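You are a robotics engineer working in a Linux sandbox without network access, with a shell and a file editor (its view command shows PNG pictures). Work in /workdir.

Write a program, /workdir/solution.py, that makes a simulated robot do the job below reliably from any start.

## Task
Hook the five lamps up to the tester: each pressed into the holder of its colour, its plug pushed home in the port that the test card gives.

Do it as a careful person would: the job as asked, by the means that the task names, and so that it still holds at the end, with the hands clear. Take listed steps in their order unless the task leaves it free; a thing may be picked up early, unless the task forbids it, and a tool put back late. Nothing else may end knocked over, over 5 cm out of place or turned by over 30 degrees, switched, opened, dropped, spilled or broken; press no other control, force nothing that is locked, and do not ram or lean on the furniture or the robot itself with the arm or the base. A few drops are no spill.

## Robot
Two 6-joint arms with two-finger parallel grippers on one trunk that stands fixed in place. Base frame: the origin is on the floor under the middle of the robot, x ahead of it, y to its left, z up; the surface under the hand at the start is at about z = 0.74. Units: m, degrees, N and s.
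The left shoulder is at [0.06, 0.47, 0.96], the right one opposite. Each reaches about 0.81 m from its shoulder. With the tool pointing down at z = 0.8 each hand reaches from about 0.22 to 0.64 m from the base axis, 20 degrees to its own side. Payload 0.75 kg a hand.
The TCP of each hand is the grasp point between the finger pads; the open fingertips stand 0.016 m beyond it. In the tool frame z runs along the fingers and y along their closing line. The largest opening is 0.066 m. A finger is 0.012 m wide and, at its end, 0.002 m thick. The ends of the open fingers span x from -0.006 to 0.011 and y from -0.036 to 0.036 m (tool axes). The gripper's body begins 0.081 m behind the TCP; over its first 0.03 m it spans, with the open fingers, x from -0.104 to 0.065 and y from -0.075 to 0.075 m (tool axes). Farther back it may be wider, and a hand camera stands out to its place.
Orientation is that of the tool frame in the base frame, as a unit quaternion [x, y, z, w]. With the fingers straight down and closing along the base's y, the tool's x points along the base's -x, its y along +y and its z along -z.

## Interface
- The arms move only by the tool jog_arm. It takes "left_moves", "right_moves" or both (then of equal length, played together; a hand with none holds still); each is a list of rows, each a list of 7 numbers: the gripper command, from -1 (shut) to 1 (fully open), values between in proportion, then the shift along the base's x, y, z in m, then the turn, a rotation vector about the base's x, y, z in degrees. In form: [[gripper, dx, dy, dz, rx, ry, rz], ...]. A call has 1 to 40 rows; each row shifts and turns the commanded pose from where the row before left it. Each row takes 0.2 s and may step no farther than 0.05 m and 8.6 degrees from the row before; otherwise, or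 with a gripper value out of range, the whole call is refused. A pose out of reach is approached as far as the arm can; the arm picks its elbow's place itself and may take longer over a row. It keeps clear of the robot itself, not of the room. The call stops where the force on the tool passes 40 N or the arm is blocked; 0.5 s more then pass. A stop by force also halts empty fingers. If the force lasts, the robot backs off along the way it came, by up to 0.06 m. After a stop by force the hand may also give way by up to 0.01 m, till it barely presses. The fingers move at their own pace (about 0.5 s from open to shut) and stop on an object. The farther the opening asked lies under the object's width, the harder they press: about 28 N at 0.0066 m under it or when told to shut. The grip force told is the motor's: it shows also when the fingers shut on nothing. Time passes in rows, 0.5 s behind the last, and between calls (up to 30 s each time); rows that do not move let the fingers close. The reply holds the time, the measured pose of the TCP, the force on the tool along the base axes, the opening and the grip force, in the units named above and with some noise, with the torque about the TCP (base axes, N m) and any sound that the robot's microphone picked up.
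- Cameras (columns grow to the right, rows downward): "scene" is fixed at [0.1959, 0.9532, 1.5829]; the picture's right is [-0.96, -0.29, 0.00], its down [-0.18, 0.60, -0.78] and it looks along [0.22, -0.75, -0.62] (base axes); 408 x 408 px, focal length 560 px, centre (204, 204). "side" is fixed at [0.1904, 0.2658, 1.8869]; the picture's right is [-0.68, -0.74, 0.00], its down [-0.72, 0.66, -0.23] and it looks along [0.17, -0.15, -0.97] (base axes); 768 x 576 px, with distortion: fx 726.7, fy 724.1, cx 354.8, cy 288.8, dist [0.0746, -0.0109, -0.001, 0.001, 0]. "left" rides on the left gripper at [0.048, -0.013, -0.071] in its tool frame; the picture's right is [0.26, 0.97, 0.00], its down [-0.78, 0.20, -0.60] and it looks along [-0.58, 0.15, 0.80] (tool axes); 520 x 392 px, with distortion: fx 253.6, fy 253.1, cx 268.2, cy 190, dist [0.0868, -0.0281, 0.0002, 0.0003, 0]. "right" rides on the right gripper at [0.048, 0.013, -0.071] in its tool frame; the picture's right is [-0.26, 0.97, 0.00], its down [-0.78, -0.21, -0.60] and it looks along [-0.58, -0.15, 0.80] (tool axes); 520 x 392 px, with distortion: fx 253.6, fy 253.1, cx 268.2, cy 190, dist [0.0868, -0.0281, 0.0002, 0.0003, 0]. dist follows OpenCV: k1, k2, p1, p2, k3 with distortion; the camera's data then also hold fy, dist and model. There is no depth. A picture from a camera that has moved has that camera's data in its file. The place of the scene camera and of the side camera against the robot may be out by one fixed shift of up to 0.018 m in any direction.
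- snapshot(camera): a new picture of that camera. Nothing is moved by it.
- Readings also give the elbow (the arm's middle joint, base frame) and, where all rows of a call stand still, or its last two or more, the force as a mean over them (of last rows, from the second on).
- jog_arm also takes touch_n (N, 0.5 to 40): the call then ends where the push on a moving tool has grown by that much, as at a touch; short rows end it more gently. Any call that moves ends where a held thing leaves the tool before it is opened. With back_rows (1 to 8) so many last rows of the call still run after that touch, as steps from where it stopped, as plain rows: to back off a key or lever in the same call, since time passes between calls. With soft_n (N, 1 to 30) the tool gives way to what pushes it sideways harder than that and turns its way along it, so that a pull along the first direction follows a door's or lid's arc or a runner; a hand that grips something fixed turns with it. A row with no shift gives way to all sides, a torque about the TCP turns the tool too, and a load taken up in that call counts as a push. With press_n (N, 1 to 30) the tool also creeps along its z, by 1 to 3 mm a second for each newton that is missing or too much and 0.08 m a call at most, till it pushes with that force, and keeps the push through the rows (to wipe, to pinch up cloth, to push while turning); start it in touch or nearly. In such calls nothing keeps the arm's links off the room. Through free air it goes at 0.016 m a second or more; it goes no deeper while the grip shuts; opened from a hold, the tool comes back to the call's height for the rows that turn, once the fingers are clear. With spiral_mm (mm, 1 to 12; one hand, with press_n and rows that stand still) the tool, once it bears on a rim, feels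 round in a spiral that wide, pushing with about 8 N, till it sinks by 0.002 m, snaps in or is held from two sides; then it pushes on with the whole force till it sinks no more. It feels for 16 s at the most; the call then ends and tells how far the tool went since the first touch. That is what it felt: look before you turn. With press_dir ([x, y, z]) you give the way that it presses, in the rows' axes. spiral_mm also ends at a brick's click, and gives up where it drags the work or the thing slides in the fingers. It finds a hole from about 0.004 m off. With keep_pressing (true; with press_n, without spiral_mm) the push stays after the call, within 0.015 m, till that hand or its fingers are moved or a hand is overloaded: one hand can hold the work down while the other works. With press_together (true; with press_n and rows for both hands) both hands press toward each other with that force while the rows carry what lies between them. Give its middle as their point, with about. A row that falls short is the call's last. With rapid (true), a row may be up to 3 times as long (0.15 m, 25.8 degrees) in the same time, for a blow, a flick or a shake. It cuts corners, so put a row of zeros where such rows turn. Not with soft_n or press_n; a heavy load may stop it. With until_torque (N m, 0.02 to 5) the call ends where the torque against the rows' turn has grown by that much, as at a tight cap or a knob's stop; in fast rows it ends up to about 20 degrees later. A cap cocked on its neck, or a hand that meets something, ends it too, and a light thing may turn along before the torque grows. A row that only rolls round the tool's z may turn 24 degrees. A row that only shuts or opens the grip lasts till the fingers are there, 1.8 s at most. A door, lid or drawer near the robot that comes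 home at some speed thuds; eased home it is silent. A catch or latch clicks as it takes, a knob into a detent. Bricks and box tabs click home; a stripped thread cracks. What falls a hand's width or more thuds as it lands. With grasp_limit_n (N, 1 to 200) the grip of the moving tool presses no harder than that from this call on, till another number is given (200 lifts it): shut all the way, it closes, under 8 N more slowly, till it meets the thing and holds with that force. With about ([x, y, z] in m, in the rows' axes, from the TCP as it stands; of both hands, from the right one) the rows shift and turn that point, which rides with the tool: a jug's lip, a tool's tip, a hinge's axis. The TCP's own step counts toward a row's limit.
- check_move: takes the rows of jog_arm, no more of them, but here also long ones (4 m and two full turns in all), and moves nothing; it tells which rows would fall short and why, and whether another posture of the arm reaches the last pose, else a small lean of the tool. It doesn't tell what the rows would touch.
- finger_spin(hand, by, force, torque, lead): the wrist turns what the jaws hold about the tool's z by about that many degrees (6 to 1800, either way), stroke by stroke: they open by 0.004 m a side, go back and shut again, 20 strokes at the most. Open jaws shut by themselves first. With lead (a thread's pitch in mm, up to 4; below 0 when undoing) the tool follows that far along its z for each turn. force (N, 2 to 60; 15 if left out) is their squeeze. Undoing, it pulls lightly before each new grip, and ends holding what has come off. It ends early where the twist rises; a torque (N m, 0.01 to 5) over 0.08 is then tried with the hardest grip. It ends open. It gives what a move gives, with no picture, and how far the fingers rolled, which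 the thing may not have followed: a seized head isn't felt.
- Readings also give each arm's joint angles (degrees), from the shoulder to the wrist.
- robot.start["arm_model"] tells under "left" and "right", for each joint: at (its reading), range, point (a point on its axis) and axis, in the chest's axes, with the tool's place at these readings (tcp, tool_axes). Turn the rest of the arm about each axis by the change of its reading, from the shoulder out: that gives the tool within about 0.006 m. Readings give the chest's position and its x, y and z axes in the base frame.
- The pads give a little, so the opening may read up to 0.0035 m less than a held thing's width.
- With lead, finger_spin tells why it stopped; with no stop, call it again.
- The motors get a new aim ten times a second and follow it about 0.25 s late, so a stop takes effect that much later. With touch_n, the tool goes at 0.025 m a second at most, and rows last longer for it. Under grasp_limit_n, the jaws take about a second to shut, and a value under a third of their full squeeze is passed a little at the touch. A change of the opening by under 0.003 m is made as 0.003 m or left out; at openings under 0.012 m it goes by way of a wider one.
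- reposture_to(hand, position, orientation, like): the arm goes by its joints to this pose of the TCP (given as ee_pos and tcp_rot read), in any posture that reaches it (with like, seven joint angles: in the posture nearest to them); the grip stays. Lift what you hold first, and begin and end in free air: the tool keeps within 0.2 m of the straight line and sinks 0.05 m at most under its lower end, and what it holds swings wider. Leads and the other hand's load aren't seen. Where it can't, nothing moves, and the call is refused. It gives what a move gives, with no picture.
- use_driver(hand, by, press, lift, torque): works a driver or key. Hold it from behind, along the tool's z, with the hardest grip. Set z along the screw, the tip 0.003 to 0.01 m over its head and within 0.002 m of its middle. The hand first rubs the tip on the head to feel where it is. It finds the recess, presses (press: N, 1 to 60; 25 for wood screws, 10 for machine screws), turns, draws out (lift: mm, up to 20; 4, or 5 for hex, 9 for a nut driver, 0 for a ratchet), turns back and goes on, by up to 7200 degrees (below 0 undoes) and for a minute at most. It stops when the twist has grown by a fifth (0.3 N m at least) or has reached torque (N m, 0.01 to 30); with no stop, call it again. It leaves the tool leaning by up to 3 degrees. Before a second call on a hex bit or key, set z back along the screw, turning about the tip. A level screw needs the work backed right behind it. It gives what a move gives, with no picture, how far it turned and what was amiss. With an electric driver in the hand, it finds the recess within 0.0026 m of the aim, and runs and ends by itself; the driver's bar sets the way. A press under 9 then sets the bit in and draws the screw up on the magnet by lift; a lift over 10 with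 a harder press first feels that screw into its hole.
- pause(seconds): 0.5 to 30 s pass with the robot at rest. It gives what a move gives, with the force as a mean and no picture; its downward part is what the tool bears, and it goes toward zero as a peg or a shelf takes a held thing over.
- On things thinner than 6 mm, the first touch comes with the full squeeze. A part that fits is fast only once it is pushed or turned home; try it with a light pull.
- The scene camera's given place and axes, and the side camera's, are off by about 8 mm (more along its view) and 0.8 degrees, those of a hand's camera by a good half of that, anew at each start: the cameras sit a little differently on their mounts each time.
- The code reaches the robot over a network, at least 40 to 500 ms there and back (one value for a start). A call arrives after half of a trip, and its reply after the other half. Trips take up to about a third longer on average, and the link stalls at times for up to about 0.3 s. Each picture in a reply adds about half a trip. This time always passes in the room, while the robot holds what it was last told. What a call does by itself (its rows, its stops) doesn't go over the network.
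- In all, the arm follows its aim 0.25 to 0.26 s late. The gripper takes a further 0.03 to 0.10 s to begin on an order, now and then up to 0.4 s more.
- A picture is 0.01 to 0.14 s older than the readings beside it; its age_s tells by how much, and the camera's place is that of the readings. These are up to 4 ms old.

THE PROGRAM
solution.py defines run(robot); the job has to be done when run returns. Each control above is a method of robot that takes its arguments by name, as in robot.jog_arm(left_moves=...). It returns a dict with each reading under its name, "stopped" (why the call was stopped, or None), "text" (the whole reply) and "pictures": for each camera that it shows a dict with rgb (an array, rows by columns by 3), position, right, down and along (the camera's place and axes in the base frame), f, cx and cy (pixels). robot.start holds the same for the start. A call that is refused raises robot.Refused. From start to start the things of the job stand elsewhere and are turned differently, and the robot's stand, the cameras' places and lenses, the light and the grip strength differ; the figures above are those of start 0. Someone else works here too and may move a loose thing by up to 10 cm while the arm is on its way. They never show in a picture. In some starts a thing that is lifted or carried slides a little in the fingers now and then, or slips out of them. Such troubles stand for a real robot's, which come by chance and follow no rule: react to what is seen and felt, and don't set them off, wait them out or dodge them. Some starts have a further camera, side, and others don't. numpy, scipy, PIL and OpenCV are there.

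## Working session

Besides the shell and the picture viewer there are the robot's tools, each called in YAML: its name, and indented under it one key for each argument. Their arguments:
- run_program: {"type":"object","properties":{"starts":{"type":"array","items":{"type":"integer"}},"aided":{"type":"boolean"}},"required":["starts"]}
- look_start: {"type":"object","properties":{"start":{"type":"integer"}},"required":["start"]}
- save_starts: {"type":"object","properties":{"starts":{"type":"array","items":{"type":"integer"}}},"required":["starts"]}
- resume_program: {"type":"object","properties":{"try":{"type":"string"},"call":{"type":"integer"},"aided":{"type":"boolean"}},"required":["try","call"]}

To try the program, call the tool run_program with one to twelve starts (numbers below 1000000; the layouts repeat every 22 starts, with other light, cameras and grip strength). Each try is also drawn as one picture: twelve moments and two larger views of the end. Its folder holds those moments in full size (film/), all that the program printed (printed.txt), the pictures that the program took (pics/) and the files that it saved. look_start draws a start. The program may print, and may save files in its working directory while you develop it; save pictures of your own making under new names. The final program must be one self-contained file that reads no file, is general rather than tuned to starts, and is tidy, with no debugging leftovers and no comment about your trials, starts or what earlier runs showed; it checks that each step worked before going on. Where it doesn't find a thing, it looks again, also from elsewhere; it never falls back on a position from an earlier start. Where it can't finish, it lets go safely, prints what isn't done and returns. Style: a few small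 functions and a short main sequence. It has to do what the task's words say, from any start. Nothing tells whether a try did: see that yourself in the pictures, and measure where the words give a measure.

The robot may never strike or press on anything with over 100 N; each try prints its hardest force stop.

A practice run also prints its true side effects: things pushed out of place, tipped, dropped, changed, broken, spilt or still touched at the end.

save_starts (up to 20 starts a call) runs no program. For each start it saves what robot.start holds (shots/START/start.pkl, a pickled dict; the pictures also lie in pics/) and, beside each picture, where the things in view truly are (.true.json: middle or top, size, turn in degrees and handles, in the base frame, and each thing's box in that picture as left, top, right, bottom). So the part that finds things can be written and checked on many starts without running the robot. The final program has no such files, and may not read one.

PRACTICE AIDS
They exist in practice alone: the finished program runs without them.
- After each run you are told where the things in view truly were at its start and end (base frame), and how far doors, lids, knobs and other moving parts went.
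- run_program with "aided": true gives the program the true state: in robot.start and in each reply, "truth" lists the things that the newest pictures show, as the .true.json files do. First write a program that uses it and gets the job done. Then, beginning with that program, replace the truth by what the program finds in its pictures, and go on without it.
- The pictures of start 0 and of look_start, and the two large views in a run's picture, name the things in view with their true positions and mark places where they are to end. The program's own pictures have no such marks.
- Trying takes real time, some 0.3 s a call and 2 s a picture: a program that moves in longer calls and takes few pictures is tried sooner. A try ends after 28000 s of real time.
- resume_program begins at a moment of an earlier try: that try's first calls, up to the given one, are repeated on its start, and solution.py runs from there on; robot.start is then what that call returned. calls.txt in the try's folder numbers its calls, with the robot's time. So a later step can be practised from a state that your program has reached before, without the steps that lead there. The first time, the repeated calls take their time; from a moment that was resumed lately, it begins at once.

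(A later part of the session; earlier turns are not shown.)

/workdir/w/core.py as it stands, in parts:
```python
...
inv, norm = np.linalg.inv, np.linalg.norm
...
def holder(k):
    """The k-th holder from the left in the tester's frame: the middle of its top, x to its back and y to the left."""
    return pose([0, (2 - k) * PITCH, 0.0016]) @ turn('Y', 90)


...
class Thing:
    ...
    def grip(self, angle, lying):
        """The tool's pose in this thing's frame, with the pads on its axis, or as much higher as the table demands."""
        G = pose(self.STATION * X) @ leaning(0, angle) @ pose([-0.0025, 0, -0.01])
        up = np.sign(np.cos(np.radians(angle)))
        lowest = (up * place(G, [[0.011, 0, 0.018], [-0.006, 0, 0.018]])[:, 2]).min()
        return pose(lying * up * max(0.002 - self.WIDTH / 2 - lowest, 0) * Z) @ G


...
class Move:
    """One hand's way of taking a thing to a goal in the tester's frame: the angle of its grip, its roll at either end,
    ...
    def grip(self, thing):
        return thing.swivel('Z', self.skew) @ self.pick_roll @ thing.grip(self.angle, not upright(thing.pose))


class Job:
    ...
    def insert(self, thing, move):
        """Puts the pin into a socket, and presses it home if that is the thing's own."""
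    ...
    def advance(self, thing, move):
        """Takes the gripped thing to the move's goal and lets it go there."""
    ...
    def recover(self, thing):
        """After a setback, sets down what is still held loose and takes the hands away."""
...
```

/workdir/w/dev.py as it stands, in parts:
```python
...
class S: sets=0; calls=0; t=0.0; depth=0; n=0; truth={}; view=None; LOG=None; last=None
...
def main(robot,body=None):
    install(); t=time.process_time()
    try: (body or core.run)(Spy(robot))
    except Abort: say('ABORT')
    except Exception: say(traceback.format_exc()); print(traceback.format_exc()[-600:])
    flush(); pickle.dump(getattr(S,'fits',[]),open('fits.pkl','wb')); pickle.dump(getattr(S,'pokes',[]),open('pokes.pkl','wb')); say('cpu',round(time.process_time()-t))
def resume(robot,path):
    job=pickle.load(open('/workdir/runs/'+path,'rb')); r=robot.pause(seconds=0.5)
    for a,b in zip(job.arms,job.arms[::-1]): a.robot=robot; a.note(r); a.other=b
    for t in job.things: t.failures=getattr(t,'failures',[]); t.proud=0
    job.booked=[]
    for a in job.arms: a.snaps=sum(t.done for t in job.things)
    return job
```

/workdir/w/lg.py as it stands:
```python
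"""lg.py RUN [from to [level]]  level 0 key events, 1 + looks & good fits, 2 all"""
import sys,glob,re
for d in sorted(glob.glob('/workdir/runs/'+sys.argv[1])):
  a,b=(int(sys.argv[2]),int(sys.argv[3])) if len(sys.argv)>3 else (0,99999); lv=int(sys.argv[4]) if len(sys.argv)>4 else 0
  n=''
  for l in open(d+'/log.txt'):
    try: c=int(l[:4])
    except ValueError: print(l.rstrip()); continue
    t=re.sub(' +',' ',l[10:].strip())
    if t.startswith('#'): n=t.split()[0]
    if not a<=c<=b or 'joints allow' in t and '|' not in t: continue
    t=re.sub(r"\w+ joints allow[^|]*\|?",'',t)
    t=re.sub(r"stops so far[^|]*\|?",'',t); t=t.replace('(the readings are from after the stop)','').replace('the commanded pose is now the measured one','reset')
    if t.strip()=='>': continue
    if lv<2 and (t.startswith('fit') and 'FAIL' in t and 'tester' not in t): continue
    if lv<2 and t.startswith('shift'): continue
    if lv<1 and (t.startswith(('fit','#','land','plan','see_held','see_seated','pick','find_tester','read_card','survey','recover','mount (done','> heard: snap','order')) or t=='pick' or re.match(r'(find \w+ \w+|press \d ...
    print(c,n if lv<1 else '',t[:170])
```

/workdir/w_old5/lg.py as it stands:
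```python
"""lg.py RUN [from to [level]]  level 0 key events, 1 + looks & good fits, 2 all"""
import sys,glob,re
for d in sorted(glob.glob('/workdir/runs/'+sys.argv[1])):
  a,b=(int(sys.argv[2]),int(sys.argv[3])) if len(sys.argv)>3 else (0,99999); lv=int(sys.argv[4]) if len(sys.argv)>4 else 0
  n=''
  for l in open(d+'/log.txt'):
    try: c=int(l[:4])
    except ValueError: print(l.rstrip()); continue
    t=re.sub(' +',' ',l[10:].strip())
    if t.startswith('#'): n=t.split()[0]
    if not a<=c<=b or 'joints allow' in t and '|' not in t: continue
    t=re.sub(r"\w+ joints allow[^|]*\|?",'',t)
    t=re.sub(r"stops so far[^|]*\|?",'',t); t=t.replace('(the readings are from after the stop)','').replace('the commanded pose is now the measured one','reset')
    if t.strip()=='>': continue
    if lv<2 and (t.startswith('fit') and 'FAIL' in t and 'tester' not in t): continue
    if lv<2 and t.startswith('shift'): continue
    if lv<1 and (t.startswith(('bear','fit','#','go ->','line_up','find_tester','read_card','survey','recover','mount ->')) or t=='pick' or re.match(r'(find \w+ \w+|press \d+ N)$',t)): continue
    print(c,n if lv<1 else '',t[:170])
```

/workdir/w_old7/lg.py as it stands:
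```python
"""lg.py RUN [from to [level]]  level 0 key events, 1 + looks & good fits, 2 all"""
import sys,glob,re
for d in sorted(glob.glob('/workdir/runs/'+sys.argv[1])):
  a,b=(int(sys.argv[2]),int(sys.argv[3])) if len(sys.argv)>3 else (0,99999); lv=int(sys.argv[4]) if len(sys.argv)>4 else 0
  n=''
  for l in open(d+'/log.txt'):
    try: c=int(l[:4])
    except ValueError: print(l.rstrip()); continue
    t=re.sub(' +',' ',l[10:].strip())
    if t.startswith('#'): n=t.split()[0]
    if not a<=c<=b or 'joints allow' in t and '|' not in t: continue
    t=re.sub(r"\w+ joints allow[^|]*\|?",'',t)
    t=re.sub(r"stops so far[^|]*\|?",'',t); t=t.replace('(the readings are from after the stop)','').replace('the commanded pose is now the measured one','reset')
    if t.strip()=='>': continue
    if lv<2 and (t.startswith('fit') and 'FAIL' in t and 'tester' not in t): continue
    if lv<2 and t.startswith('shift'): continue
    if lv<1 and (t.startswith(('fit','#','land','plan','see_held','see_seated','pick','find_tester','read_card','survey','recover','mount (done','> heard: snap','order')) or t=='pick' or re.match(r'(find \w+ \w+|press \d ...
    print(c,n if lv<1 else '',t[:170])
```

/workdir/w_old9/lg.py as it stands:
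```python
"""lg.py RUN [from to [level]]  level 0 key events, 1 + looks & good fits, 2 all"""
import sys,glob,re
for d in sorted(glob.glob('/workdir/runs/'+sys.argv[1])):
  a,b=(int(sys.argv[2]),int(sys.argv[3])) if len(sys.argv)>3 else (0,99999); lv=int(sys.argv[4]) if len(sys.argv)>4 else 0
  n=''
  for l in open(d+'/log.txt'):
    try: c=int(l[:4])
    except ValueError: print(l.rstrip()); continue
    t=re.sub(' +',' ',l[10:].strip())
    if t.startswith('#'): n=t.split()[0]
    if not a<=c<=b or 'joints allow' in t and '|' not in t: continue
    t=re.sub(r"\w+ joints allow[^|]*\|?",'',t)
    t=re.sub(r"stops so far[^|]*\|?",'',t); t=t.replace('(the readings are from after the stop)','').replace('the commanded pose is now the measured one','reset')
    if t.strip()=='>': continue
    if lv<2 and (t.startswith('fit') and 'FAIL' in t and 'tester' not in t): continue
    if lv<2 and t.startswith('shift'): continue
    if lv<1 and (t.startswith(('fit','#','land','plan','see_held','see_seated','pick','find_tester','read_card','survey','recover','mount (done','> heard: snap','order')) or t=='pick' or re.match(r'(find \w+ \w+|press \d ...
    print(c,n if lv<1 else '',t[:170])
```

```bash
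cd /workdir; sed -n 1,380p w/p4_job.py
```

```text
# ---------------------------------------------------------------- planning

CHEST_FRONT, CHEST_TOP = 0.192, 0.843
BODY = pose(), [CHEST_FRONT, 0.6, CHEST_TOP]
AREA = list(grid([0.25, 0.37, 0.49, 0.61], np.arange(-0.45, 0.46, 0.15)).reshape(-1, 2))


def hand_points(opening):
    """Points along the gripper's outermost edges, in the tool's frame."""
    y = opening / 2
    edges = [([-0.004, y + 0.001, 0.017], [-0.028, y + 0.008, -0.06]), ([0.01, y + 0.002, 0.017], [0.02, y + 0.026, -0.03]),
             ([0.02, y + 0.026, -0.03], [0.02, 0.078, -0.075]), ([0.02, 0.078, -0.075], [-0.035, 0.078, -0.075]),
             ([-0.035, 0.078, -0.075], [-0.11, 0.02, -0.075]), ([0.03, 0.015, -0.055], [0.07, 0.025, -0.07]), ([0.07, 0.025, -0.07], [0.045, 0.03, -0.2]),
             ([-0.02, 0.078, -0.12], [-0.03, 0.045, -0.23])]
    half = np.vstack([np.linspace(a, b, 6) for a, b in edges])
    return np.vstack([half, half * [1, -1, 1]])


def clearance(tools, opening, boxes):
    """The least distance from the hand to the boxes (pose of the middle, half sizes) for each tool pose."""
    points = hand_points(opening) @ tools[:, :3, :3].swapaxes(1, 2) + tools[:, None, :3, 3]
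    beyond = np.array([abs(place(inv(M), points)) - half for M, half in boxes])
    return (norm(np.maximum(beyond, 0), axis=3) + np.minimum(beyond.max(3), 0)).min((0, 2))


def crowding(room, scale):
    return np.exp(np.minimum(-room / scale, 5))


def in_socket(goal):
    return goal[2, 3] > -0.04


def tip(thing, arm, socket):
    """Where the tip of a held thing's pin is, in a socket's frame."""
    return place(inv(socket) @ arm.pose @ arm.held, thing.PIN * X)


class Move:
    """One hand's way of taking a thing to a goal in the tester's frame: the angle of its grip, its roll at either end,
    and the skew by which the closing fingers turn a thing that lies."""

    def __init__(self, cost, arm, goal, angle, skew, pick_roll, put_roll):
        self.cost, self.arm, self.goal, self.angle, self.skew = cost, arm, goal, angle, skew
        self.pick_roll, self.put_roll = turn('X', pick_roll), turn('X', put_roll)

    def grip(self, thing):
        return thing.swivel('Z', self.skew) @ self.pick_roll @ thing.grip(self.angle, not upright(thing.pose))


class Job:
    ROLLS = np.arange(-180, 180, 10)

    def __init__(self, robot):
        self.arms = left, right = Arm(robot, 'left'), Arm(robot, 'right')
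        left.other, right.other = right, left
        self.lamps, self.plugs = ({colour: kind(colour) for colour in PAINT} for kind in (Lamp, Plug))
        self.things = [*self.lamps.values(), *self.plugs.values()]
        self.tester = self.colours = self.racks = self.front = None
        self.booked = []

    def obstacles(self, but=None):
        """The robot's body, the tester, the lamps and the plugs in its ports, as boxes."""
        boxes = [BODY]
        if self.tester is not None:
            boxes.append((self.tester @ pose(-0.0275 * Z), [0.055, 0.13, 0.0275]))
        standing = [thing for thing in self.things if thing.pose is not None and (isinstance(thing, Lamp) or thing.seat is not None)]
        return boxes + [thing.box(thing.pose) for thing in standing if thing is not but]

    def effort(self, arm, tools, opening, thing=None, margin=0.012):
        """The cost of each tool pose, from the arm's posture and from what is near the hand."""
        busy = [] if arm.other.held is None else arm.other.boxes()
        return arm.strain(tools) + crowding(clearance(tools, opening, self.obstacles(thing) + busy), margin)

    def grip_costs(self, arm, thing, M, lying):
        """The cost of holding the thing at pose M, or a little farther from the shoulder, for each of its grips and each roll about its axis."""
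        tools = M @ np.array([turn('X', roll) for roll in self.ROLLS]) @ np.array([thing.grip(angle, lying) for angle in thing.ANGLES])[:, None]
        costs = (tools[..., 2, 1] / (0.25 if M[2, 3] < TABLE + 0.018 else 0.7)) ** 2 + 100 * (tools[..., 2, 2] > -0.45)
        costs[costs > 6] = 100
        tools, outward = tools[costs < 100], pose(0.012 * unit((M[:3, 3] - arm.shoulder) * [1, 1, 0]))
        table = (pose([0.4, 0, min(TABLE, M[2, 3] - 0.006) - 0.11]), [1, 1, 0.1])
        booked = [thing.box(self.tester @ seat) for seat in self.booked if apart(self.tester @ seat, M) > 0.01]
        room = np.minimum(clearance(tools, thing.WIDTH + 0.018, self.obstacles(thing) + booked + [table]), clearance(tools @ back(0.06), 0.03, [BODY]))
        costs[costs < 100] += arm.strain(outward @ tools) + 0.5 * arm.strain(tools @ back(0.09)) + 0.6 * crowding(room, 0.004)
        return costs

    def best_move(self, thing, start, goal, arms=None):
        """The easiest way for one hand to take the thing from a pose to a goal. A lamp's lead should end up towards the robot,
        a plug's push should not have too long a lever on the shoulder, and a lamp that fell among other things is taken from straight above."""
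        angles, end, moves = np.array(list(thing.ANGLES)), self.tester @ goal, []
        loose = not upright(start) and start[2, 3] < TABLE + 0.03 and (thing.seat is None or start is not thing.pose)
        liking = np.minimum(list(thing.ANGLES.values()), 50 if in_socket(goal) else 0.3)
        if loose and isinstance(thing, Lamp):
            liking += 7 * min(self.cramped(start), 1) ** 2 * abs(np.sin(np.radians(angles)))
        first, last = self.ROLLS[:, None], self.ROLLS
        twist = upright(start) * (first / 60) ** 4 + upright(goal) * (((last - first) / 70) ** 2 + (last / 110) ** 2 + (last / 75) ** 4)
        corners = isinstance(thing, Plug) * 0.3 * (((first + 45) % 90 - 45) / 10) ** 2
        for arm in arms or self.arms:
            lever = in_socket(goal) * abs(np.cross(end[:3, 3] - arm.shoulder, end[:3, 0])[2])
            failed = sum(0.5 + 0.5 * (abs(move.angle - angles) < 8) for move in thing.failures[-4:] if move.arm is arm)
            put = self.grip_costs(arm, thing, end, not upright(start)) + (liking + failed)[:, None] + crowding(0.62 - lever, 0.05)
            for skew in (0, -13, 13, -26, 26) if loose else (0,):
                pick = self.grip_costs(arm, thing, start @ thing.swivel('Z', skew), not upright(start)) + (skew / 45) ** 2
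                cost = pick[:, :, None] + put[:, None] + twist + corners
                a, i, j = np.unravel_index(cost.argmin(), cost.shape)
                moves.append(Move(cost.min(), arm, goal, angles[a], skew, self.ROLLS[i], self.ROLLS[j]))
        return min(moves, key=lambda move: move.cost)

    def by_way_of(self, thing, stop):
        """The first of two moves that take a thing home with a stop on the way, at the cost of both."""
        move = self.best_move(thing, thing.pose, stop)
        move.cost += 1 + self.best_move(thing, self.tester @ stop, thing.home).cost
        if not in_socket(stop):
            move.cost += 0.5 + upright(thing.pose) + self.unfit(thing, self.tester @ stop)
        return move

    def free_holders(self, thing):
        taken = [lamp.seat for lamp in self.lamps.values() if lamp.seat is not None]
        return [holder(k) for k in range(5) if isinstance(thing, Lamp) and all(apart(holder(k), seat) > 0.01 for seat in taken)]

    def table_stops(self, thing):
        """The best places on the table to put a thing down for another grip."""
        spots = [pose([x, y, thing.WIDTH / 2 - 0.055]) for x, y in grid([-0.13, -0.18, -0.22], np.arange(-0.21, 0.22, 0.07)).reshape(-1, 2)]
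        spots.sort(key=lambda spot: self.unfit(thing, self.tester @ spot) + 3 * abs((self.tester @ spot)[1, 3]))
        return [spot @ turn('Z', yaw) for spot in spots[:7] for yaw in (-50, 0, 50)]

    def plan(self, thing):
        moves = [self.best_move(thing, thing.pose, thing.home)]
        for stops, worth_it in ((self.free_holders, 2), (self.table_stops, 3 + upright(thing.pose))):
            if min(move.cost for move in moves) > worth_it and not thing.at_home():
                moves += [self.by_way_of(thing, stop) for stop in stops(thing)]
        return min(moves, key=lambda move: move.cost)

    def covers(self, colour, M):
        """How likely the loop of this colour's lead, once it is hooked up, hangs over a loose thing at pose M."""
        if M is None:
            return 0.5
        x, y, _ = place(inv(self.tester) @ M, Plug.STATION * X)
        ends = sorted(things[colour].home[1, 3] for things in (self.lamps, self.plugs))
        return ramp(x, -0.23, -0.16) * ramp(abs(y - np.clip(y, *ends)), 0.09, 0.035)

    def cramped(self, M):
        """The cost of lying by the racks, or farther out than anything lay at first, where other things may stand or the table may end."""
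        x, y, _ = M[:3, 3]
        room = [2 * (x - self.front), norm(self.racks - [x, y], axis=1).min() - 0.06, y + 0.025 - self.racks[:, 1].min(), self.racks[:, 1].max() + 0.025 - y]
        return crowding(np.array(room), 0.02).sum()

    def unfit(self, thing, M):
        """The cost of a loose thing lying at pose M: among the hooked-up leads, beyond its lead's reach, or cramped."""
        buried = max((self.covers(colour, M) for colour, plug in self.plugs.items() if plug.seat is not None), default=0)
        far = isinstance(thing, Plug) * crowding(LEAD - apart(self.tester @ self.lamps[thing.colour].home, M), 0.012)
        return 4 * buried + far + self.cramped(M)

    def order(self):
        """The order of the colours that leaves a free holder for each hand-over and buries no loose plug under a lead."""
        homes, costs = {colour: k for k, colour in enumerate(self.colours)}, {}
        self.booked = [holder(k) for k in range(5)]
        for (colour, lamp), k in itertools.product(self.lamps.items(), range(5)):
            costs[colour, k] = 0 if lamp.pose is None else (self.best_move(lamp, lamp.pose, lamp.home) if k == homes[colour] else self.by_way_of(lamp, holder(k))).cost
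        self.booked = []

        def cost(order):
            moves = sum(min(costs[colour, homes[later]] for later in order[i:]) for i, colour in enumerate(order))
            return moves + 1.5 * sum(self.covers(earlier, self.plugs[later].pose) for earlier, later in itertools.combinations(order, 2))
        return min(itertools.permutations(self.colours), key=cost)

    # ------------------------------------------------------------ looking

    def use(self, arm):
        """Sends idle hands other than this one out of the way."""
        for other in self.arms:
            if other is not arm and other.held is None and apart(other.pose, other.rest) > 0.05:
                other.travel(other.rest, 0.03)
        return arm

    def perch(self, spot, offset, arms, plumb=1.0):
        """The easiest way for a hand to stand at an offset (in its own axes) from a spot: the cost, the hand and its pose."""
        leans = grid(np.arange(-75, 76, 15), np.arange(0, 51, 10)).reshape(-1, 2)
        tools = np.array([pose(spot) @ leaning(*lean) @ pose(offset) for lean in leans])
        sights = tools[:, :3, :3] @ (arms[0].mount[:3, 3] + offset)
        past_body = spot[0] + sights[:, 0] / sights[:, 2] * (CHEST_TOP - spot[2]) - CHEST_FRONT
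        liking = plumb * norm((leans - [0, 12]) / [60, 35], axis=1) ** 2 + crowding(past_body - 0.008, 0.01)
        arm, costs = min(((arm, self.effort(arm, tools, 0.066) + liking) for arm in arms), key=lambda item: item[1].min())
        return costs.min(), arm, tools[costs.argmin()]

    def hover(self, spot, offset, arms):
        _, arm, tool = self.perch(spot, offset, arms)
        if arm.held is None:
            arm.grip = 1.0
        self.use(arm).travel(tool, 0.03)
        return arm

    def overlook(self, spot, arms=None, distance=0.18):
        return self.hover(spot, [0.04, 0, -distance], arms or self.arms).look()

    def see_tester(self, view, doubt, least=0.55):
        """Measures the tester anew, and with it what sits in it; tells whether it shows."""
        model = tester_model(self.colours, [ball for thing in self.things for ball in thing.balls()])

        def attempt(guess, doubt):
            M, share = fit(view, model, guess, [doubt] * 3 + [doubt / 3] * 3, least)
            return (M, share) if M is None or abs(M[2, 3] - TESTER_TOP) < 0.04 and M[2, 2] > 0.975 else (None, 0)
        M, share = attempt(self.tester, doubt)
        for seek in (lambda: swing_tester(view, self.tester, self.colours), lambda: spot_tester(view, self.colours)[0]):
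            guess = seek() if share < 0.65 else None
            if guess is not None:
                M, share = max((M, share), attempt(guess, 8.5), key=lambda item: item[1])
        if M is not None:
            self.tester = M
            for thing in self.things:
                thing.pose = thing.pose if thing.seat is None else M @ thing.seat
        return M is not None

    def find_tester(self, arms=None):
        middle = np.array([0.5, -0.03, TESTER_TOP]) if self.tester is None else self.tester[:3, 3]
        for shift in ([0, 0], [-0.09, 0], [0.06, -0.1], [0.06, 0.1], [-0.07, -0.12], [-0.07, 0.12], [0.1, 0], [-0.16, 0]):
            view = self.overlook(middle + [*shift, 0] + 0.03 * X, arms, 0.22)
            guess, colours = spot_tester(view, self.colours)
            if guess is not None:
                self.tester, self.colours = guess, colours
                if self.see_tester(view, 7):
                    return view
        raise Setback('the tester was not found')

    def read_card(self):
        """The port (from 0) for each colour. The fingers hide part of the card, so its two columns are read from different places."""
        colours = digits = None
        for ahead, side in itertools.product((0.12, 0.07, 0.17), (-0.13, 0.13, -0.2, 0.2, -0.06, 0.06)):
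            if (digits if side < 0 else colours) is None:
                view = self.overlook(self.tester[:3, 3] + [ahead, side, 0], distance=0.22)
                faces = [card_face(view, self.tester, yaw) for yaw in (0, -10, 10, -20, 20)]
                sure, reading = max((read_digits(*face) for face in faces), key=lambda item: item[0])
                digits = digits or (reading if sure > 0.45 else None)
                colours = colours or next(filter(None, (read_dots(*face) for face in faces)), None)
        if not (colours and digits):
            raise Setback('the test card could not be read')
        return dict(zip(colours, digits))

    def see_seated(self, view, thing):
        """Tells whether the thing shows in its socket, and notes whether it is all the way home there."""
        seat = self.tester @ thing.seat
        M, _ = thing.measure(view, seat, [4, 1.5, 1.5, 4, 4, 4])
        if M is not None:
            thing.pose, thing.proud = M, -(inv(seat) @ M)[0, 3]
            thing.done = thing.snapped and abs(thing.proud) < 0.004
        return M is not None

    def may_lie(self, thing, view, spots, level, reach):
        """Which of some spots at one level the thing can be at."""
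        x, y, _ = place(inv(self.tester), spots).T
        ok = (norm(spots - view.eye, axis=1) < 0.4) & (((abs(x) < 0.065) & (abs(y) < 0.14)) == (level > TESTER_TOP))
        lamp = self.lamps[thing.colour]
        if thing is not lamp and lamp.pose is not None:
            ok &= (x < 0.08) & (norm(spots - lamp.pose[:3, 3], axis=1) < LEAD + 0.05)
        for other in (lamp, thing):
            if other.seat is not None or other is not thing and other.pose is not None:
                ok &= norm(np.cross(unit(spots - view.eye), place(other.pose, other.MIDDLE) - view.eye), axis=1) > 1.2 * other.WIDTH
        return ok if thing.pose is None else ok & (norm(spots - thing.pose[:3, 3], axis=1) < reach)

    def sight(self, view, thing, sure, reach=1.0):
        """Looks for a thing in a picture: in its socket, if it has one, or else within reach of where it was."""
        if thing.seat is not None and self.see_seated(view, thing):
            return True
        last, found = thing.pose, []
        guesses = thing.candidates(view, lambda spots, level: self.may_lie(thing, view, spots, level, reach))
        if last is not None:
            unturned = [pose(place(M, thing.MIDDLE), last[:3, :3]) @ pose(-thing.MIDDLE) for M in guesses if upright(M) == upright(last)]
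            guesses = [M for M in guesses if not (upright(M) and upright(last))] + [M for M in unturned if upright(M) or reach < 1 and apart(M, last) < 0.04]
        for guess in guesses:
            M, merit = thing.measure(view, guess, [5, 5, 5, 1, 3, 3] if upright(guess) else [4, 4, 5, 4, 4, 8])
            unlikely = isinstance(thing, Lamp) and not (upright(guess) or thing.handled) or thing.seat is not None
            found.append((merit - 0.2 * unlikely - (0.25 * apart(guess, last) / reach if last is not None else 0), M))
        merit, M = max(found, key=lambda item: item[0], default=(0, None))
        if merit > sure:
            thing.pose, thing.seat, thing.snapped = M, None, False
        return merit > sure

    def see_held(self, view, thing, arm):
        """Measures how the thing sits in the fingers, where it may have slid or tipped. A plug may be held by its edges."""
        fits, roll = [], 45 * (arm.opening > thing.WIDTH + 0.001)
        for angle in (0, -14, 14, -28, 28):
            guess = arm.pose @ arm.held @ thing.swivel('YX', angle, roll)
            M, share = fit(view, thing.model, guess, [3, 1.4, 1.4, 10, 4, 4] if roll else [3, 0.4, 2, 1, 5, 1], 0.42)
            fits.append((M, 0 if M is None else share - abs(angle) / 400))
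            if share > 0.7:
                break
        M, _ = max(fits, key=lambda item: item[1])
        if M is None:
            raise Setback(f'the {thing.name} does not show in the fingers')
        slip = inv(arm.pose @ arm.held) @ M
        arm.held = arm.held @ pointing(slip[:3, 3], slip[:3, 0])
        middle, half = thing.box(M)
        view.hide(place(middle, half * list(itertools.product((-1, 1), repeat=3))))

    def survey(self):
        """Looks over the table until each lamp has shown, and where the plugs lie."""
        x, y, _ = self.tester[:3, 3]
        first = [[x + 0.02, y - 0.27], *([max(x - 0.2, 0.27), y + side] for side in (-0.16, 0, 0.18)), [x + 0.02, y + 0.3]]
        for i, spot in enumerate(first + sorted(AREA, key=lambda spot: norm([spot[0] - x, abs(spot[1] - y) / 2 - 0.14]))):
            if i >= len(first) and all(lamp.pose is not None for lamp in self.lamps.values()):
                break
            view = self.overlook([*spot, TABLE + 0.02], distance=0.22)
            for thing in self.things:
                if thing.pose is None:
                    self.sight(view, thing, 0.95)
        self.racks = np.array([lamp.pose[:2, 3] for lamp in self.lamps.values() if lamp.pose is not None] + [[x, y - 0.15], [x, y + 0.15]])
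        self.front = max(min([plug.pose[0, 3] for plug in self.plugs.values() if plug.pose is not None] + [x - 0.18]), 0.245)

    def find(self, thing):
        """Looks for a thing where it should be, then farther and farther away and with less and less demand; tells whether it showed."""
        lamp = self.lamps[thing.colour]
        expected = self.tester[:2, 3] - [0.2, 0] if thing.pose is None else thing.pose[:2, 3]
        if thing is not lamp and lamp.pose is not None:
            way = expected - lamp.pose[:2, 3]
            expected = lamp.pose[:2, 3] + unit(way) * min(norm(way), LEAD - 0.06)
        for sure, count in ((0.92, 3), (0.8, 9), (0.65, 18)):
            for spot in [expected] + sorted(AREA, key=lambda spot: norm(spot - expected))[:count]:
                view = self.overlook([*spot, TABLE + 0.02])
                self.see_tester(view, 9)
                if self.sight(view, thing, sure):
                    return True
        return False

    # ------------------------------------------------------------ handling

    def approach(self, thing, move):
        """Brings a hand to where it can take the thing, and plans anew on what it sees from there."""
        for attempt in range(5):
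            if move.cost > 12:
                raise Setback(f'no hand can get at the {thing.name}')
            arm = self.use(move.arm)
            arm.grip = (thing.WIDTH + (0.016, 0.01, 0.022)[len(thing.failures) % 3] + abs(move.skew) / 5000) / 0.033 - 1
            arm.travel(thing.pose @ move.grip(thing) @ back(0.09))
            view = arm.look()
            self.see_tester(view, 7)
            if not self.sight(view, thing, 0.55, 0.15):
                raise Setback(f'the {thing.name} is not where it was')
            for lamp in self.lamps.values():
                if lamp is not thing and lamp.seat is None and lamp.pose is not None and apart(lamp.pose, thing.pose) < 0.15:
                    self.sight(view, lamp, 0.85, 0.15)
            if attempt < 3:
                move = self.best_move(thing, thing.pose, move.goal, [arm])
                move = self.plan(thing) if move.cost > 2.5 + 2 * attempt else move
            lookout = thing.pose @ move.grip(thing) @ back(0.09)
            if move.arm is arm and apart(arm.pose, lookout) < 0.045 + 0.01 * attempt and arm.swing_to(lookout) < 35:
                return move
        raise Setback(f'the {thing.name} could not be made out')

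    def pick(self, thing, move):
        arm, grip = move.arm, move.grip(thing)
        run_up = arm.run_up((thing.pose @ grip)[:3, 2], 0.014)
        arm.land(thing.pose @ grip @ back(0.033), run_up, 0.006)
        M, _ = thing.locate(arm.look(), thing.pose, [4, 4, 4, 1, 2, 2] if upright(thing.pose) else [4, 4, 4, 2, 2, 5])
        if M is None:
            raise Setback(f'the {thing.name} does not show from near by')
        thing.pose, thing.handled = M, True
        if arm.land(M @ grip, run_up, 0.0018) > 0.009:
            raise Setback(f'the fingers did not get round the {thing.name}')
        arm.set_opening(0)
        if not thing.WIDTH - 0.004 < arm.opening < thing.WIDEST:
            raise Setback(f'the {thing.name} was not gripped')
        aligned = thing.swivel('Z', move.skew) @ move.pick_roll
        grip = inv(aligned) @ grip
        grip[[0, 2], 3] = (inv(M @ aligned) @ arm.pose)[[0, 2], 3]
        arm.held = inv(grip)

    def lift(self, thing, arm):
        """Draws the thing out of its socket or off the table."""
        arm.jog(split(-0.045 * thing.pose[:3, 0] if upright(thing.pose) or thing.seat is not None else 0.045 * Z, 0.008))
        thing.seat = None

    def lay_out(self, lamp, arm):
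        """If a held lamp's plug would end up in a bad place, lifts the lamp till the plug hangs free, sets that
        down in a better one and draws the lead straight, so that the plug lies flat and points away from the holder."""
        plug, home, high = self.plugs[lamp.colour], (self.tester @ lamp.home)[:2, 3], TABLE + LEAD + 0.04

        def trailing(way, length):
            return pointing([*home + length * unit(way[:2]), TABLE + 0.006], np.r_[unit(way[:2]), 0])
```

```bash
cd /workdir; sed -n 381,800p w/p4_job.py
```

```text
        def above(spot, height):
            return self.perch([*spot[:2], height], -0.04 * X, [arm], 0.2)

        def onward(M):
            return np.mean([min(self.best_move(plug, M @ plug.swivel('Z', yaw), plug.home).cost, 5) for yaw in (-20, 20)])
        if plug.seat is not None:
            return
        places = [trailing((self.tester @ turn('Z', yaw))[:3, 0], length) for yaw in range(108, 253, 8) for length in (TRAIL, 0.26, 0.2)]
        costs = [self.unfit(plug, M) + above(M[:3, 3], high)[0] + 5 * (TRAIL - norm(M[:2, 3] - home)) for M in places]
        cost, M = min(((costs[i] + onward(places[i]), places[i]) for i in np.argsort(costs)[:20]), key=lambda item: item[0])
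        if plug.pose is not None and norm(plug.pose[:2, 3] - home) > TRAIL - 0.03:
            plug.pose = trailing(plug.pose[:2, 3] - home, TRAIL)
        if plug.pose is None or self.unfit(plug, plug.pose) + onward(plug.pose) > cost + 0.3:
            halfway = (arm.pose + (M if plug.pose is None else plug.pose))[:3, 3] / 2
            arm.travel(above(halfway, high)[2], 0.03)
            for drawn, lower in ((0, 0), (0, 0.06), (0.15, 0.11), (0.25, 0.205)):
                arm.travel(above(place(M, -drawn * X), high - lower)[2], 0.03)
            plug.pose = M

    def aim(self, thing, move, distance):
        """The tool's pose that has the pin this far before its socket."""
        return self.tester @ move.goal @ move.put_roll @ pose(-(thing.PIN + distance) * X) @ inv(move.arm.held)

    def see_both(self, thing, arm, doubt):
        """Measures the held thing and the tester in one picture; tells whether the tester shows."""
        view = arm.look()
        self.see_held(view, thing, arm)
        return self.see_tester(view, doubt, 0.4)

    def carry(self, thing, move):
        """Carries the thing to a place from which the hand can see all of the tester."""
        arm = move.arm
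        for _ in range(3):
            arm.travel(pose(place(self.tester, [-0.015, move.goal[1, 3], 0]), self.aim(thing, move, 0)[:3, :3]) @ back(0.12))
            before = self.tester
            if not self.see_both(thing, arm, 8):
                self.find_tester([arm])
            elif apart(before, self.tester) < 0.035:
                return
        raise Setback('the tester could not be made out')

    def reconsider(self, thing, move):
        """Suits the roll at the socket to the way the thing sits in the fingers; a lamp that can't get there goes to another holder."""
        options = list(itertools.product([move.goal] + self.free_holders(thing), range(-60, 61, 10)))
        tools = np.array([self.tester @ goal @ move.put_roll @ turn('X', roll) @ pose(-0.025 * X) @ inv(move.arm.held) for goal, roll in options])
        costs = self.effort(move.arm, tools, thing.WIDTH, thing, 0.004) + [(roll / 30) ** 2 + 3 * (goal is not move.goal) for goal, roll in options]
        if costs.min() > 8:
            raise Setback(f'the {thing.name} sits askew in the fingers')
        goal, roll = options[costs.argmin()]
        move.goal, move.put_roll = goal, move.put_roll @ turn('X', roll)

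    def line_up(self, thing, move, beside):
        """Brings the pin just before its socket, or as far beside that as asked. The readings' error changes
        on the way down, so the pin and the socket are measured again until the hand has all but got there."""
        arm = move.arm
        self.carry(thing, move)
        self.reconsider(thing, move)
        arm.go(pose(0.03 * Z) @ self.aim(thing, move, 0.012), 0.015)
        run_up = arm.run_up((self.tester @ move.goal)[:3, 0], 0.006)
        for doubt in (6, 4, 2.5, 2.5, 2.5):
            if not self.see_both(thing, arm, doubt):
                raise Setback('the tester does not show from near by')
            lookout = self.aim(thing, move, 0.006)
            step = gap(arm.pose, lookout)
            if norm(step[:3]) < 0.005 and norm(step[3:]) < np.radians(3):
                break
            if arm.strain(lookout[None])[0] > 5:
                raise Setback('the socket is out of reach')
            arm.land(lookout, run_up, 0.003)
        socket = self.tester @ move.goal
        for _ in range(4):
            miss = np.r_[-0.002, beside] - tip(thing, arm, socket)
            if norm(miss * [0.5, 1, 1]) > 0.001:
                arm.step(socket[:3, :3] @ miss * (1 if norm(miss) > 0.0015 else 0.7), run_up)

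    def poke(self, thing, move):
        """Moves the pin on gently and tells whether it has entered the socket."""
        arm, socket = move.arm, self.tester @ move.goal
        arm.jog(split(0.008 * socket[:3, 0], 0.003))
        arm.bear(4.5 * socket[:3, 0])
        x, y, z = tip(thing, arm, socket)
        return x - 0.5 * np.hypot(y, z) > thing.ENTERED

    def hold_down(self, arm, y):
        """Sets a hand's shut fingertips on the tester's top, as near to the line y as it can, and bears down."""
        busy = [(inv(self.tester) @ M, half) for M, half in arm.other.boxes()]
        if not self.see_tester(self.overlook(place(self.tester, [0, y / 2 + arm.shoulder[1] / 8, 0]), [arm]), 9):
            raise Setback('the other hand does not see the tester')
        spots = grid([-0.035, 0.035], np.arange(-0.108, 0.11, 0.024), [0]).reshape(-1, 3)
        outward = heading(place(self.tester, y * Y) - arm.shoulder)
        leans = [leaning(outward + yaw, tilt) @ turn('Z', roll) @ back(0.017) for yaw, tilt, roll in grid([-35, -18, 0, 18, 35], [25, 42, 55], [-95, -70, -35, 0, 35, 70, 95]).reshape(-1, 3)]
        tools = np.array([pose(spot + 0.012 * Z) @ leans for spot in place(self.tester, spots)]).reshape(-1, 4, 4)
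        costs = arm.strain(tools) + crowding(clearance(tools, 0, self.obstacles()), 0.005) + crowding(clearance(inv(self.tester) @ tools, 0, busy) - 0.012, 0.008)
        choice = np.argmin(costs + 100 * (costs > 5) + np.repeat(abs(spots[:, 1] - y) * (8 + 200 * abs(y)) + 0.2 * (spots[:, 0] < 0), len(leans)))
        if costs[choice] > 5:
            raise Setback('the other hand cannot reach the tester')
        arm.grip = -1.0
        arm.travel(pose(0.03 * Z) @ tools[choice])
        if arm.land(tools[choice], arm.run_up(-Z, 0.006), 0.004) < 0.012:
            arm.bear(-7 * Z, -0.012 * Z)
            for _ in range(3):
                if norm(arm.force) < 27:
                    arm.bear(arm.push - min((32 - norm(arm.force)) / 1.5, 6) * Z)

    @contextlib.contextmanager
    def steadied(self, arm, y):
        """The tester would slide under a plug's push, so this hand holds it down meanwhile."""
        tester = self.tester
        with contextlib.suppress(Setback):
            self.hold_down(arm, y)
        self.tester = tester
        yield
        with contextlib.suppress(Setback):
            arm.bear(0 * Z, 0.03 * Z)
            arm.travel(arm.rest, 0.03)

    def press_home(self, thing, arm):
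        """Pushes harder step by step, with a wiggle against the friction, till the thing snaps in or the hand has gone too far for that."""
        socket, start, aimed = self.tester @ thing.home, arm.pose, 0
        along, across, _ = socket[:3, :3].T
        deepest = max(1.3 * thing.PIN, tip(thing, arm, socket)[0] + 0.005)
        wiggle = np.outer([1, 1, -1, -1, -1, -1, 1, 1], min(0.00125, 5 / arm.stiffness(across)) * across)
        with contextlib.nullcontext() if arm.snapped or upright(thing.home) else self.steadied(arm.other, thing.home[1, 3]), contextlib.suppress(Setback):
            for step in range(11):
                if arm.snapped or tip(thing, arm, socket)[0] > deepest:
                    break
                gone = np.clip(gap(start, arm.pose)[:3] @ along, aimed, thing.PIN / 2.5)
                more = np.clip((36 - norm(arm.force)) / 3, 0, 2.3) * (norm(arm.push) < 25)
                arm.bear(arm.push + more * unit(along - 0.25 * Z), (gone - aimed) * along, wiggle if step > 1 else ())
                aimed = gone
            arm.bear(0 * X)
        thing.snapped = thing.done = arm.snapped

    def let_go(self, arm):
        arm.held = None
        if arm.push.any():
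            arm.bear(0 * X)
        if arm.grip == -1:
            arm.set_opening(arm.opening + 0.016)
        arm.jog(split(gap(arm.pose, arm.pose @ back(0.06)), 0.015))

    def set_down(self, thing, arm, stops):
        """Lays the thing down near the best of some stops, where the table is bare and it can be taken again."""
        def best(places, costs=0):
            costs += self.effort(arm, places @ inv(arm.held), arm.opening, thing, 0.005) + [self.unfit(thing, M) for M in places]
            return places[min(np.argsort(costs)[:10], key=lambda i: costs[i] + self.best_move(thing, places[i], thing.home).cost / 2)]
        stop = inv(self.tester) @ best(self.tester @ stops @ turn('X', 180 * (arm.held[2, 2] > 0)))
        view = self.overlook(place(self.tester, stop[:3, 3]), [arm], 0.15)
        self.see_tester(view, 9)
        shifts = grid(np.arange(-0.04, 0.041, 0.02), np.arange(-0.06, 0.061, 0.02), [0]).reshape(-1, 3)
        places = np.array([self.tester @ pose(shift) @ stop for shift in shifts])
        around = grid(*2 * [np.linspace(-0.027, 0.027, 19)], [0]).reshape(-1, 3)
        M = best(places, 6 * view.at(view.marks(), (places @ pose(thing.MIDDLE))[:, None, :3, 3] + around).mean(1) + norm(shifts, axis=1) / 0.15)
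        arm.travel(pose(0.03 * Z) @ M @ inv(arm.held))
        arm.land(pose(0.005 * Z) @ M @ inv(arm.held), arm.run_up(-Z, 0.006), 0.003)
        thing.pose = pointing(M[:3, 3], M[:3, 0])

    def insert(self, thing, move):
        """Puts the pin into a socket, and presses it home if that is the thing's own."""
        arm = move.arm
        for beside in 0.001 * (thing.BEST_AIM + np.array([[0, 0], [0, 0], [-1.2, -0.5], [1.2, -0.5], [0, 1.2]])):
            arm.snapped = entered = False
            with contextlib.suppress(Setback):
                self.line_up(thing, move, beside)
                entered = self.poke(thing, move)
            if arm.opening < 0.006:
                raise Setback(f'the {thing.name} slipped out of the fingers')
            if entered:
                thing.seat = move.goal @ move.put_roll @ (inv(move.pick_roll) if upright(move.goal) else np.eye(4))
                if thing.at_home():
                    self.press_home(thing, arm)
                if thing.done or not thing.at_home() or self.see_both(thing, arm, 4) and tip(thing, arm, self.tester @ thing.home)[0] > thing.PIN / 2:
                    thing.pose = self.tester @ thing.seat
                    return
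            thing.seat = None
            arm.bear(0 * X, -0.03 * (self.tester @ move.goal)[:3, 0])
        raise Setback(f'the {thing.name} did not go into its socket')

    def advance(self, thing, move):
        """Takes the gripped thing to the move's goal and lets it go there."""
        if thing.at_home():
            move.arm.snapped = False
            self.press_home(thing, move.arm)
        else:
            self.lift(thing, move.arm)
            if isinstance(thing, Lamp) and move.goal is thing.home:
                self.lay_out(thing, move.arm)
            if in_socket(move.goal):
                self.insert(thing, move)
            else:
                self.set_down(thing, move.arm, [move.goal])
        self.let_go(move.arm)

    def recover(self, thing):
        """After a setback, sets down what is still held loose and takes the hands away."""
        for arm in self.arms:
            if arm.held is not None and thing.seat is None:
                M = arm.pose @ arm.held
                thing.pose = pose([*M[:2, 3], TABLE])
                with contextlib.suppress(Setback):
                    if arm.opening > 0.006:
                        arm.bear(0 * X, -0.025 * M[:3, 0])
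                        self.set_down(thing, arm, self.table_stops(thing))
            with contextlib.suppress(Setback):
                if arm.held is not None or arm.pose[2, 3] < CLEAR - 0.07:
                    self.let_go(arm)

    def mount(self, thing):
        """Takes a thing home, in as many moves and attempts as that needs."""
        lost = isinstance(thing, Plug) or thing.pose is None or thing.handled
        for _ in range(8):
            move = None
            try:
                if thing.done or self.arms[0].time > PATIENCE or lost and not self.find(thing) or thing.done:
                    return
                move = self.plan(thing)
                move = self.approach(thing, move)
                self.pick(thing, move)
                self.advance(thing, move)
                lost = False
            except Setback as setback:
                print(f'{setback}; trying again')
                self.recover(thing)
                lost = True
            if move and (lost or thing.at_home()):
                thing.failures.append(move)

    def check(self):
        """Takes back the mark 'done' from each thing that doesn't show at home from any of several places,
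        and, if more were heard to pop out, from those that stand out the farthest."""
        doubted = [thing for thing in self.things if thing.done]
        for spot in ([-0.07, 0.06, 0], [-0.07, -0.06, 0], [-0.11, 0, 0], [-0.02, 0.12, 0], [-0.02, -0.12, 0]):
            if doubted:
                view = self.overlook(place(self.tester, spot), distance=0.15)
                if not self.see_tester(view, 9):
                    view = self.find_tester()
                doubted = [thing for thing in doubted if not (self.see_seated(view, thing) and thing.done)]
        for thing in doubted:
            thing.done = False
        for thing in sorted((thing for thing in self.things if thing.done), key=lambda thing: thing.proud)[self.arms[0].snaps:]:
            thing.done = thing.snapped = False


def run(robot):
    job = Job(robot)
    try:
        job.find_tester()
        ports = job.read_card()
        for k, colour in enumerate(job.colours):
            job.lamps[colour].home, job.plugs[colour].home = holder(k), port(ports[colour])
        job.survey()
        order = job.order()
        for _ in range(5):
            for colour in order:
                job.mount(job.lamps[colour])
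                if job.lamps[colour].done:
                    job.mount(job.plugs[colour])
            job.check()
            if all(thing.done for thing in job.things):
                break
    except Setback as setback:
        print(setback)
    with contextlib.suppress(Setback):
        job.use(None)
    missing = [thing.name for thing in job.things if not thing.done]
    print('Not done: ' + ', '.join(missing) if missing else 'All five lamps are hooked up.')
```

```bash
cd /workdir/w; python3 lg.py 039_start144 300 345 2>/dev/null | grep -v "out of reach" | cut -c1-200 | head -70; ls ../runs/039_start144 | head -30; cat ls.py | head -60
```

```text
304 #61 brace -7.0 F [-10. 12.2 19.6] at [-40. 98. 12.] [45. 61. 55. 61. 26. 19.]
305 #61 brace -11.560339166121167 F [-9.7 12.7 25.6] at [-40. 98. 12.] [45. 61. 55. 61. 26. 19.]
310 #61 brace 0.0 F [-0.3 1.1 -6.3] at [-51. 89. 14.] [45. 60. 55. 56. 27. 25.]
312 #61 push SNAP 11.3N 5.9 7.4 8.9 12.2 (12.2 -1.4 -1.3) F [20 17 23]
314 #61 mount =========== green lamp
323 #65 approach -> left cost 3.58 angle 140 rolls 50,40 goal (0,96,2 h0 e-90)
calls.txt
film
film.png
fits.pkl
log.txt
looks
pics
pokes.pkl
printed.txt
solution.py
state_131.pkl
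state_162.pkl
state_199.pkl
state_275.pkl
state_314.pkl
state_33.pkl
state_609.pkl
state_62.pkl
"""ls.py RUN [from to]: one line per mount"""
import sys,glob,re
for d in sorted(glob.glob('/workdir/runs/'+sys.argv[1])):
  a,b=(int(sys.argv[2]),int(sys.argv[3])) if len(sys.argv)>3 else (0,99999); print('\n##',d[-11:],end=''); n=''; last=None
  for l in open(d+'/log.txt'):
    try: c=int(l[:4])
    except ValueError: print(l.rstrip()); continue
    t=re.sub(' +',' ',l[10:].strip()); o=None
    if t.startswith('#'): n=t.split()[0]
    if not a<=c<=b: continue
    w=t.split()
    if t.startswith('mount ='): o=f'\n{c}{n} {w[2]} {w[3]}:'
    elif t.startswith('approach'): g=re.search(r'goal \((-?\d+),(-?\d+)',t); o=f"{w[2][0].upper()}{float(w[4]):.1f}/{w[6]}"+('>tab' if int(g[1])<-100 else f'>{3-round(int(g[2])/48)}')
    elif t.startswith('push'): o=w[1]+w[2][:-3]
    elif t.startswith('laid'): o='LAID'
    elif t.startswith('poke MISS'): o=n+'miss'
    elif 'stopped in' in t: o=n+'STOP'
    elif 'heard' in t and 'heard: snap' not in t: o=n+t[t.index('heard')+7:][:8].upper()
    elif 'NOT FOUND' in t: o='NOTFOUND'
    elif 'SETBACK' in t: o=n+'!'+' '.join(w[-3:])+';'
    elif 'out of reach' in t: o='body' if 'body' in t else 'reach'; o=None if last==o else o
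    elif t.startswith(('check ->','cpu','Traceback','ABORT','PRINT Not','PRINT All')): o='\n'+str(c)+' '+t
    if o: print(o,end=' '); last=o
```

```bash
cd /workdir/w; awk '$1>=314 && $1<=345' ../runs/039_start144/log.txt | grep -v "fit " | cut -c1-220 | head -50
```

```text
 314   646 mount =========== green lamp
 314   646  plan -> left cost 5.64 angle 140 rolls 50,40 goal (0,96,2 h0 e-90)
 317   657   #62 look left [550. 172. 838.] [  24.   35.  102.  106.   24. -121.]
 317   657   plan -> left cost 5.00 angle 135 rolls 0,40 goal (0,96,2 h0 e-90)
 319   668   #63 look left [536. 144. 857.] [ 43.  35.  87. -47.  35.  77.]
 319   668   plan -> left cost 6.15 angle 135 rolls 60,40 goal (0,96,2 h0 e-90)
 321   677   #64 look left [549. 170. 847.] [ 20.  36.  94.  77.  34. -99.]
 323   686   #65 look left [538. 143. 857.] [ 43.  36.  87. -49.  36.  80.]
 323   686  approach -> left cost 3.58 angle 140 rolls 50,40 goal (0,96,2 h0 e-90)
 324   690       > left hand out of reach, approached as far as the arm can: row 5 (row 5: the arm can't take that pose from this posture; short by 0.006 m and 7.0 degrees)
 325   690       > left hand out of reach, approached as far as the arm can: row 1 (row 1: the arm can't take that pose from this posture; short by 0.005 m and 8.0 degrees)
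 326   691       > left hand out of reach, approached as far as the arm can: row 1 (row 1: the arm can't take that pose from this posture; short by 0.006 m and 7.0 degrees)
 327   692       > left hand out of reach, approached as far as the arm can: row 1 (row 1: the arm can't take that pose from this posture; short by 0.01 m and 0.0 degrees)
 327   692   land -> off [23.7 -12.7 -24.8 -5.7 -6.1 -21.5]
 328   692   #66 look left [543. 148. 834.] [ 34.  34. 100. -94.   1. 102.]
 330   697   land -> off [-0.2 -0.9 0.6 0.8 -0.2 -0.7]
 331   698  pick -> opening 0.0193 off [0.6 0.0 0.0 0.0 -0.0 -0.0]
 333   703        > left hand out of reach, approached as far as the arm can: row 14 (row 14: joint 6 at its end (1 is at the shoulder); short by 0.01 m and 2.0 degrees)
 334   704        > left hand out of reach, approached as far as the arm can: row 1 (row 1: joint 6 at its end (1 is at the shoulder); short by 0.025 m and 4.0 degrees)
 335   705        > left hand out of reach, approached as far as the arm can: row 1 (row 1: joint 6 at its end (1 is at the shoulder); short by 0.026 m and 4.0 degrees)
 336   706        > left hand out of reach, approached as far as the arm can: row 1 (row 1: joint 6 at its end (1 is at the shoulder); short by 0.025 m and 4.0 degrees)
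 337   706     #67 look left [528.  59. 907.] [  40.   35.   77. -172.  -30.  175.]
 337   706     see_held -> [-3.7 -0.1 -4.2 -0.0 1.4 0.1]
 338   707        > left hand out of reach, approached as far as the arm can: row 1 (row 1: joint 6 at its end (1 is at the shoulder); short by 0.022 m and 3.0 degrees)
 339   708        > left hand out of reach, approached as far as the arm can: row 1 (row 1: joint 6 at its end (1 is at the shoulder); short by 0.02 m and 3.0 degrees)
 340   708        > left hand out of reach, approached as far as the arm can: row 1 (row 1: joint 6 at its end (1 is at the shoulder); short by 0.025 m and 4.0 degrees)
 341   708     #68 look left [529.  52. 912.] [  40.   35.   77. -171.  -29.  175.]
 341   708     see_held -> [-3.7 -0.0 -4.3 -0.0 1.4 0.2]
 342   710         > left hand out of reach, approached as far as the arm can: row 1 (row 1: joint 6 at its end (1 is at the shoulder); short by 0.025 m and 4.0 degrees)
 343   711         > left hand out of reach, approached as far as the arm can: row 1 (row 1: joint 6 at its end (1 is at the shoulder); short by 0.023 m and 4.0 degrees)
 344   711         > left hand out of reach, approached as far as the arm can: row 1 (row 1: joint 6 at its end (1 is at the shoulder); short by 0.023 m and 4.0 degrees)
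 345   712         > left hand out of reach, approached as far as the arm can: row 1 (row 1: joint 6 at its end (1 is at the shoulder); short by 0.023 m and 4.0 degrees)
 345   712     land -> off [7.8 -98.2 -68.1 -2.8 -3.4 14.7]
```

```bash
cd /workdir; cat > solution.py <<'E'
import sys; sys.path.insert(0,'/workdir/w')
import dev
from core import *
def body(robot):
    job=dev.resume(robot,'039_start144/state_314.pkl')
    t=job.lamps['green']; a=job.arms[0]
    m=Move(3.5,a,holder(0),140,0,50,40)
    a.grip=-1.0; a.held=inv(t.grip(140,False)); dev.S.held=a.held; t.handled=True
    try: job.advance(t,m)
    except Setback: job.recover(t)
def run(robot): dev.main(robot, body)
E
```

```text
(no output)
```

resume_program:
  try: "039_start144"
  call: 331
  aided: true

```text
start 144: the program ran to its end; ended at 808 s after 130 calls; force stops 0; side effects: lamp green is still touched; picture: runs/040_start144/film.png
truly, at the start (base frame, m): orange lamp lead middle [0.438, 0.05, 0.747]; orange plate lamp middle [0.578, 0.063, 0.774], turned -106.0 degrees; orange lamp plug middle [0.359, -0.083, 0.746], turned -108.0 degrees; red lamp lead middle [0.505, -0.309, 0.747]; red plate lamp middle [0.647, -0.369, 0.774], turned -104.0 degrees; red lamp plug middle [0.463, -0.175, 0.746], turned -111.0 degrees; white lamp lead middle [0.447, 0.207, 0.747]; white plate lamp middle [0.608, 0.169, 0.774], turned -106.0 degrees; white lamp plug middle [0.314, 0.159, 0.746], turned 46.0 degrees; blue lamp lead middle [0.475, -0.376, 0.747]; blue plate lamp middle [0.634, -0.423, 0.774], turned -104.0 degrees; blue lamp plug middle [0.384, -0.268, 0.746], turned 109.0 degrees; green lamp lead middle [0.439, 0.134, 0.747]; green plate lamp middle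 [0.593, 0.116, 0.774], turned -106.0 degrees; green lamp plug middle [0.337, 0.038, 0.746], turned -98.0 degrees; lamp rack middle [0.593, 0.116, 0.751], turned -106.0 degrees
truly, at the end (base frame, m): orange lamp lead middle [0.438, 0.049, 0.747]; orange plate lamp middle [0.576, 0.061, 0.774], turned -106.0 degrees; orange lamp plug middle [0.359, -0.083, 0.746], turned -133.0 degrees; red lamp lead middle [0.45, -0.133, 0.765]; red plate lamp middle [0.564, -0.114, 0.807], turned -85.0 degrees; red lamp plug middle [0.489, -0.076, 0.766], turned 98.0 degrees; white lamp lead middle [0.462, -0.196, 0.773]; white plate lamp middle [0.57, -0.162, 0.807], turned -124.0 degrees; white lamp plug middle [0.515, -0.266, 0.766], turned 88.0 degrees; blue lamp lead middle [0.456, -0.195, 0.768]; blue plate lamp middle [0.577, -0.21, 0.807], turned -84.0 degrees; blue lamp plug middle [0.496, -0.124, 0.766], turned -155.0 degrees; green lamp lead middle [0.447, 0.0, 0.841]; green plate lamp middle [0.494, -0.056, 0.966], turned -105.0 degrees; green lamp plug middle [0.352, 0.03, 0.746], turned -91.0 degrees; lamp tester middle [0.57, -0.162, 0.768], turned -82.0 degrees
truly, parts that move: brown kit mailer right front ear turns from 90 (shut) to 0 (open) degrees: -0 at the start, -0 to -0 on the way, -0 at the end
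```

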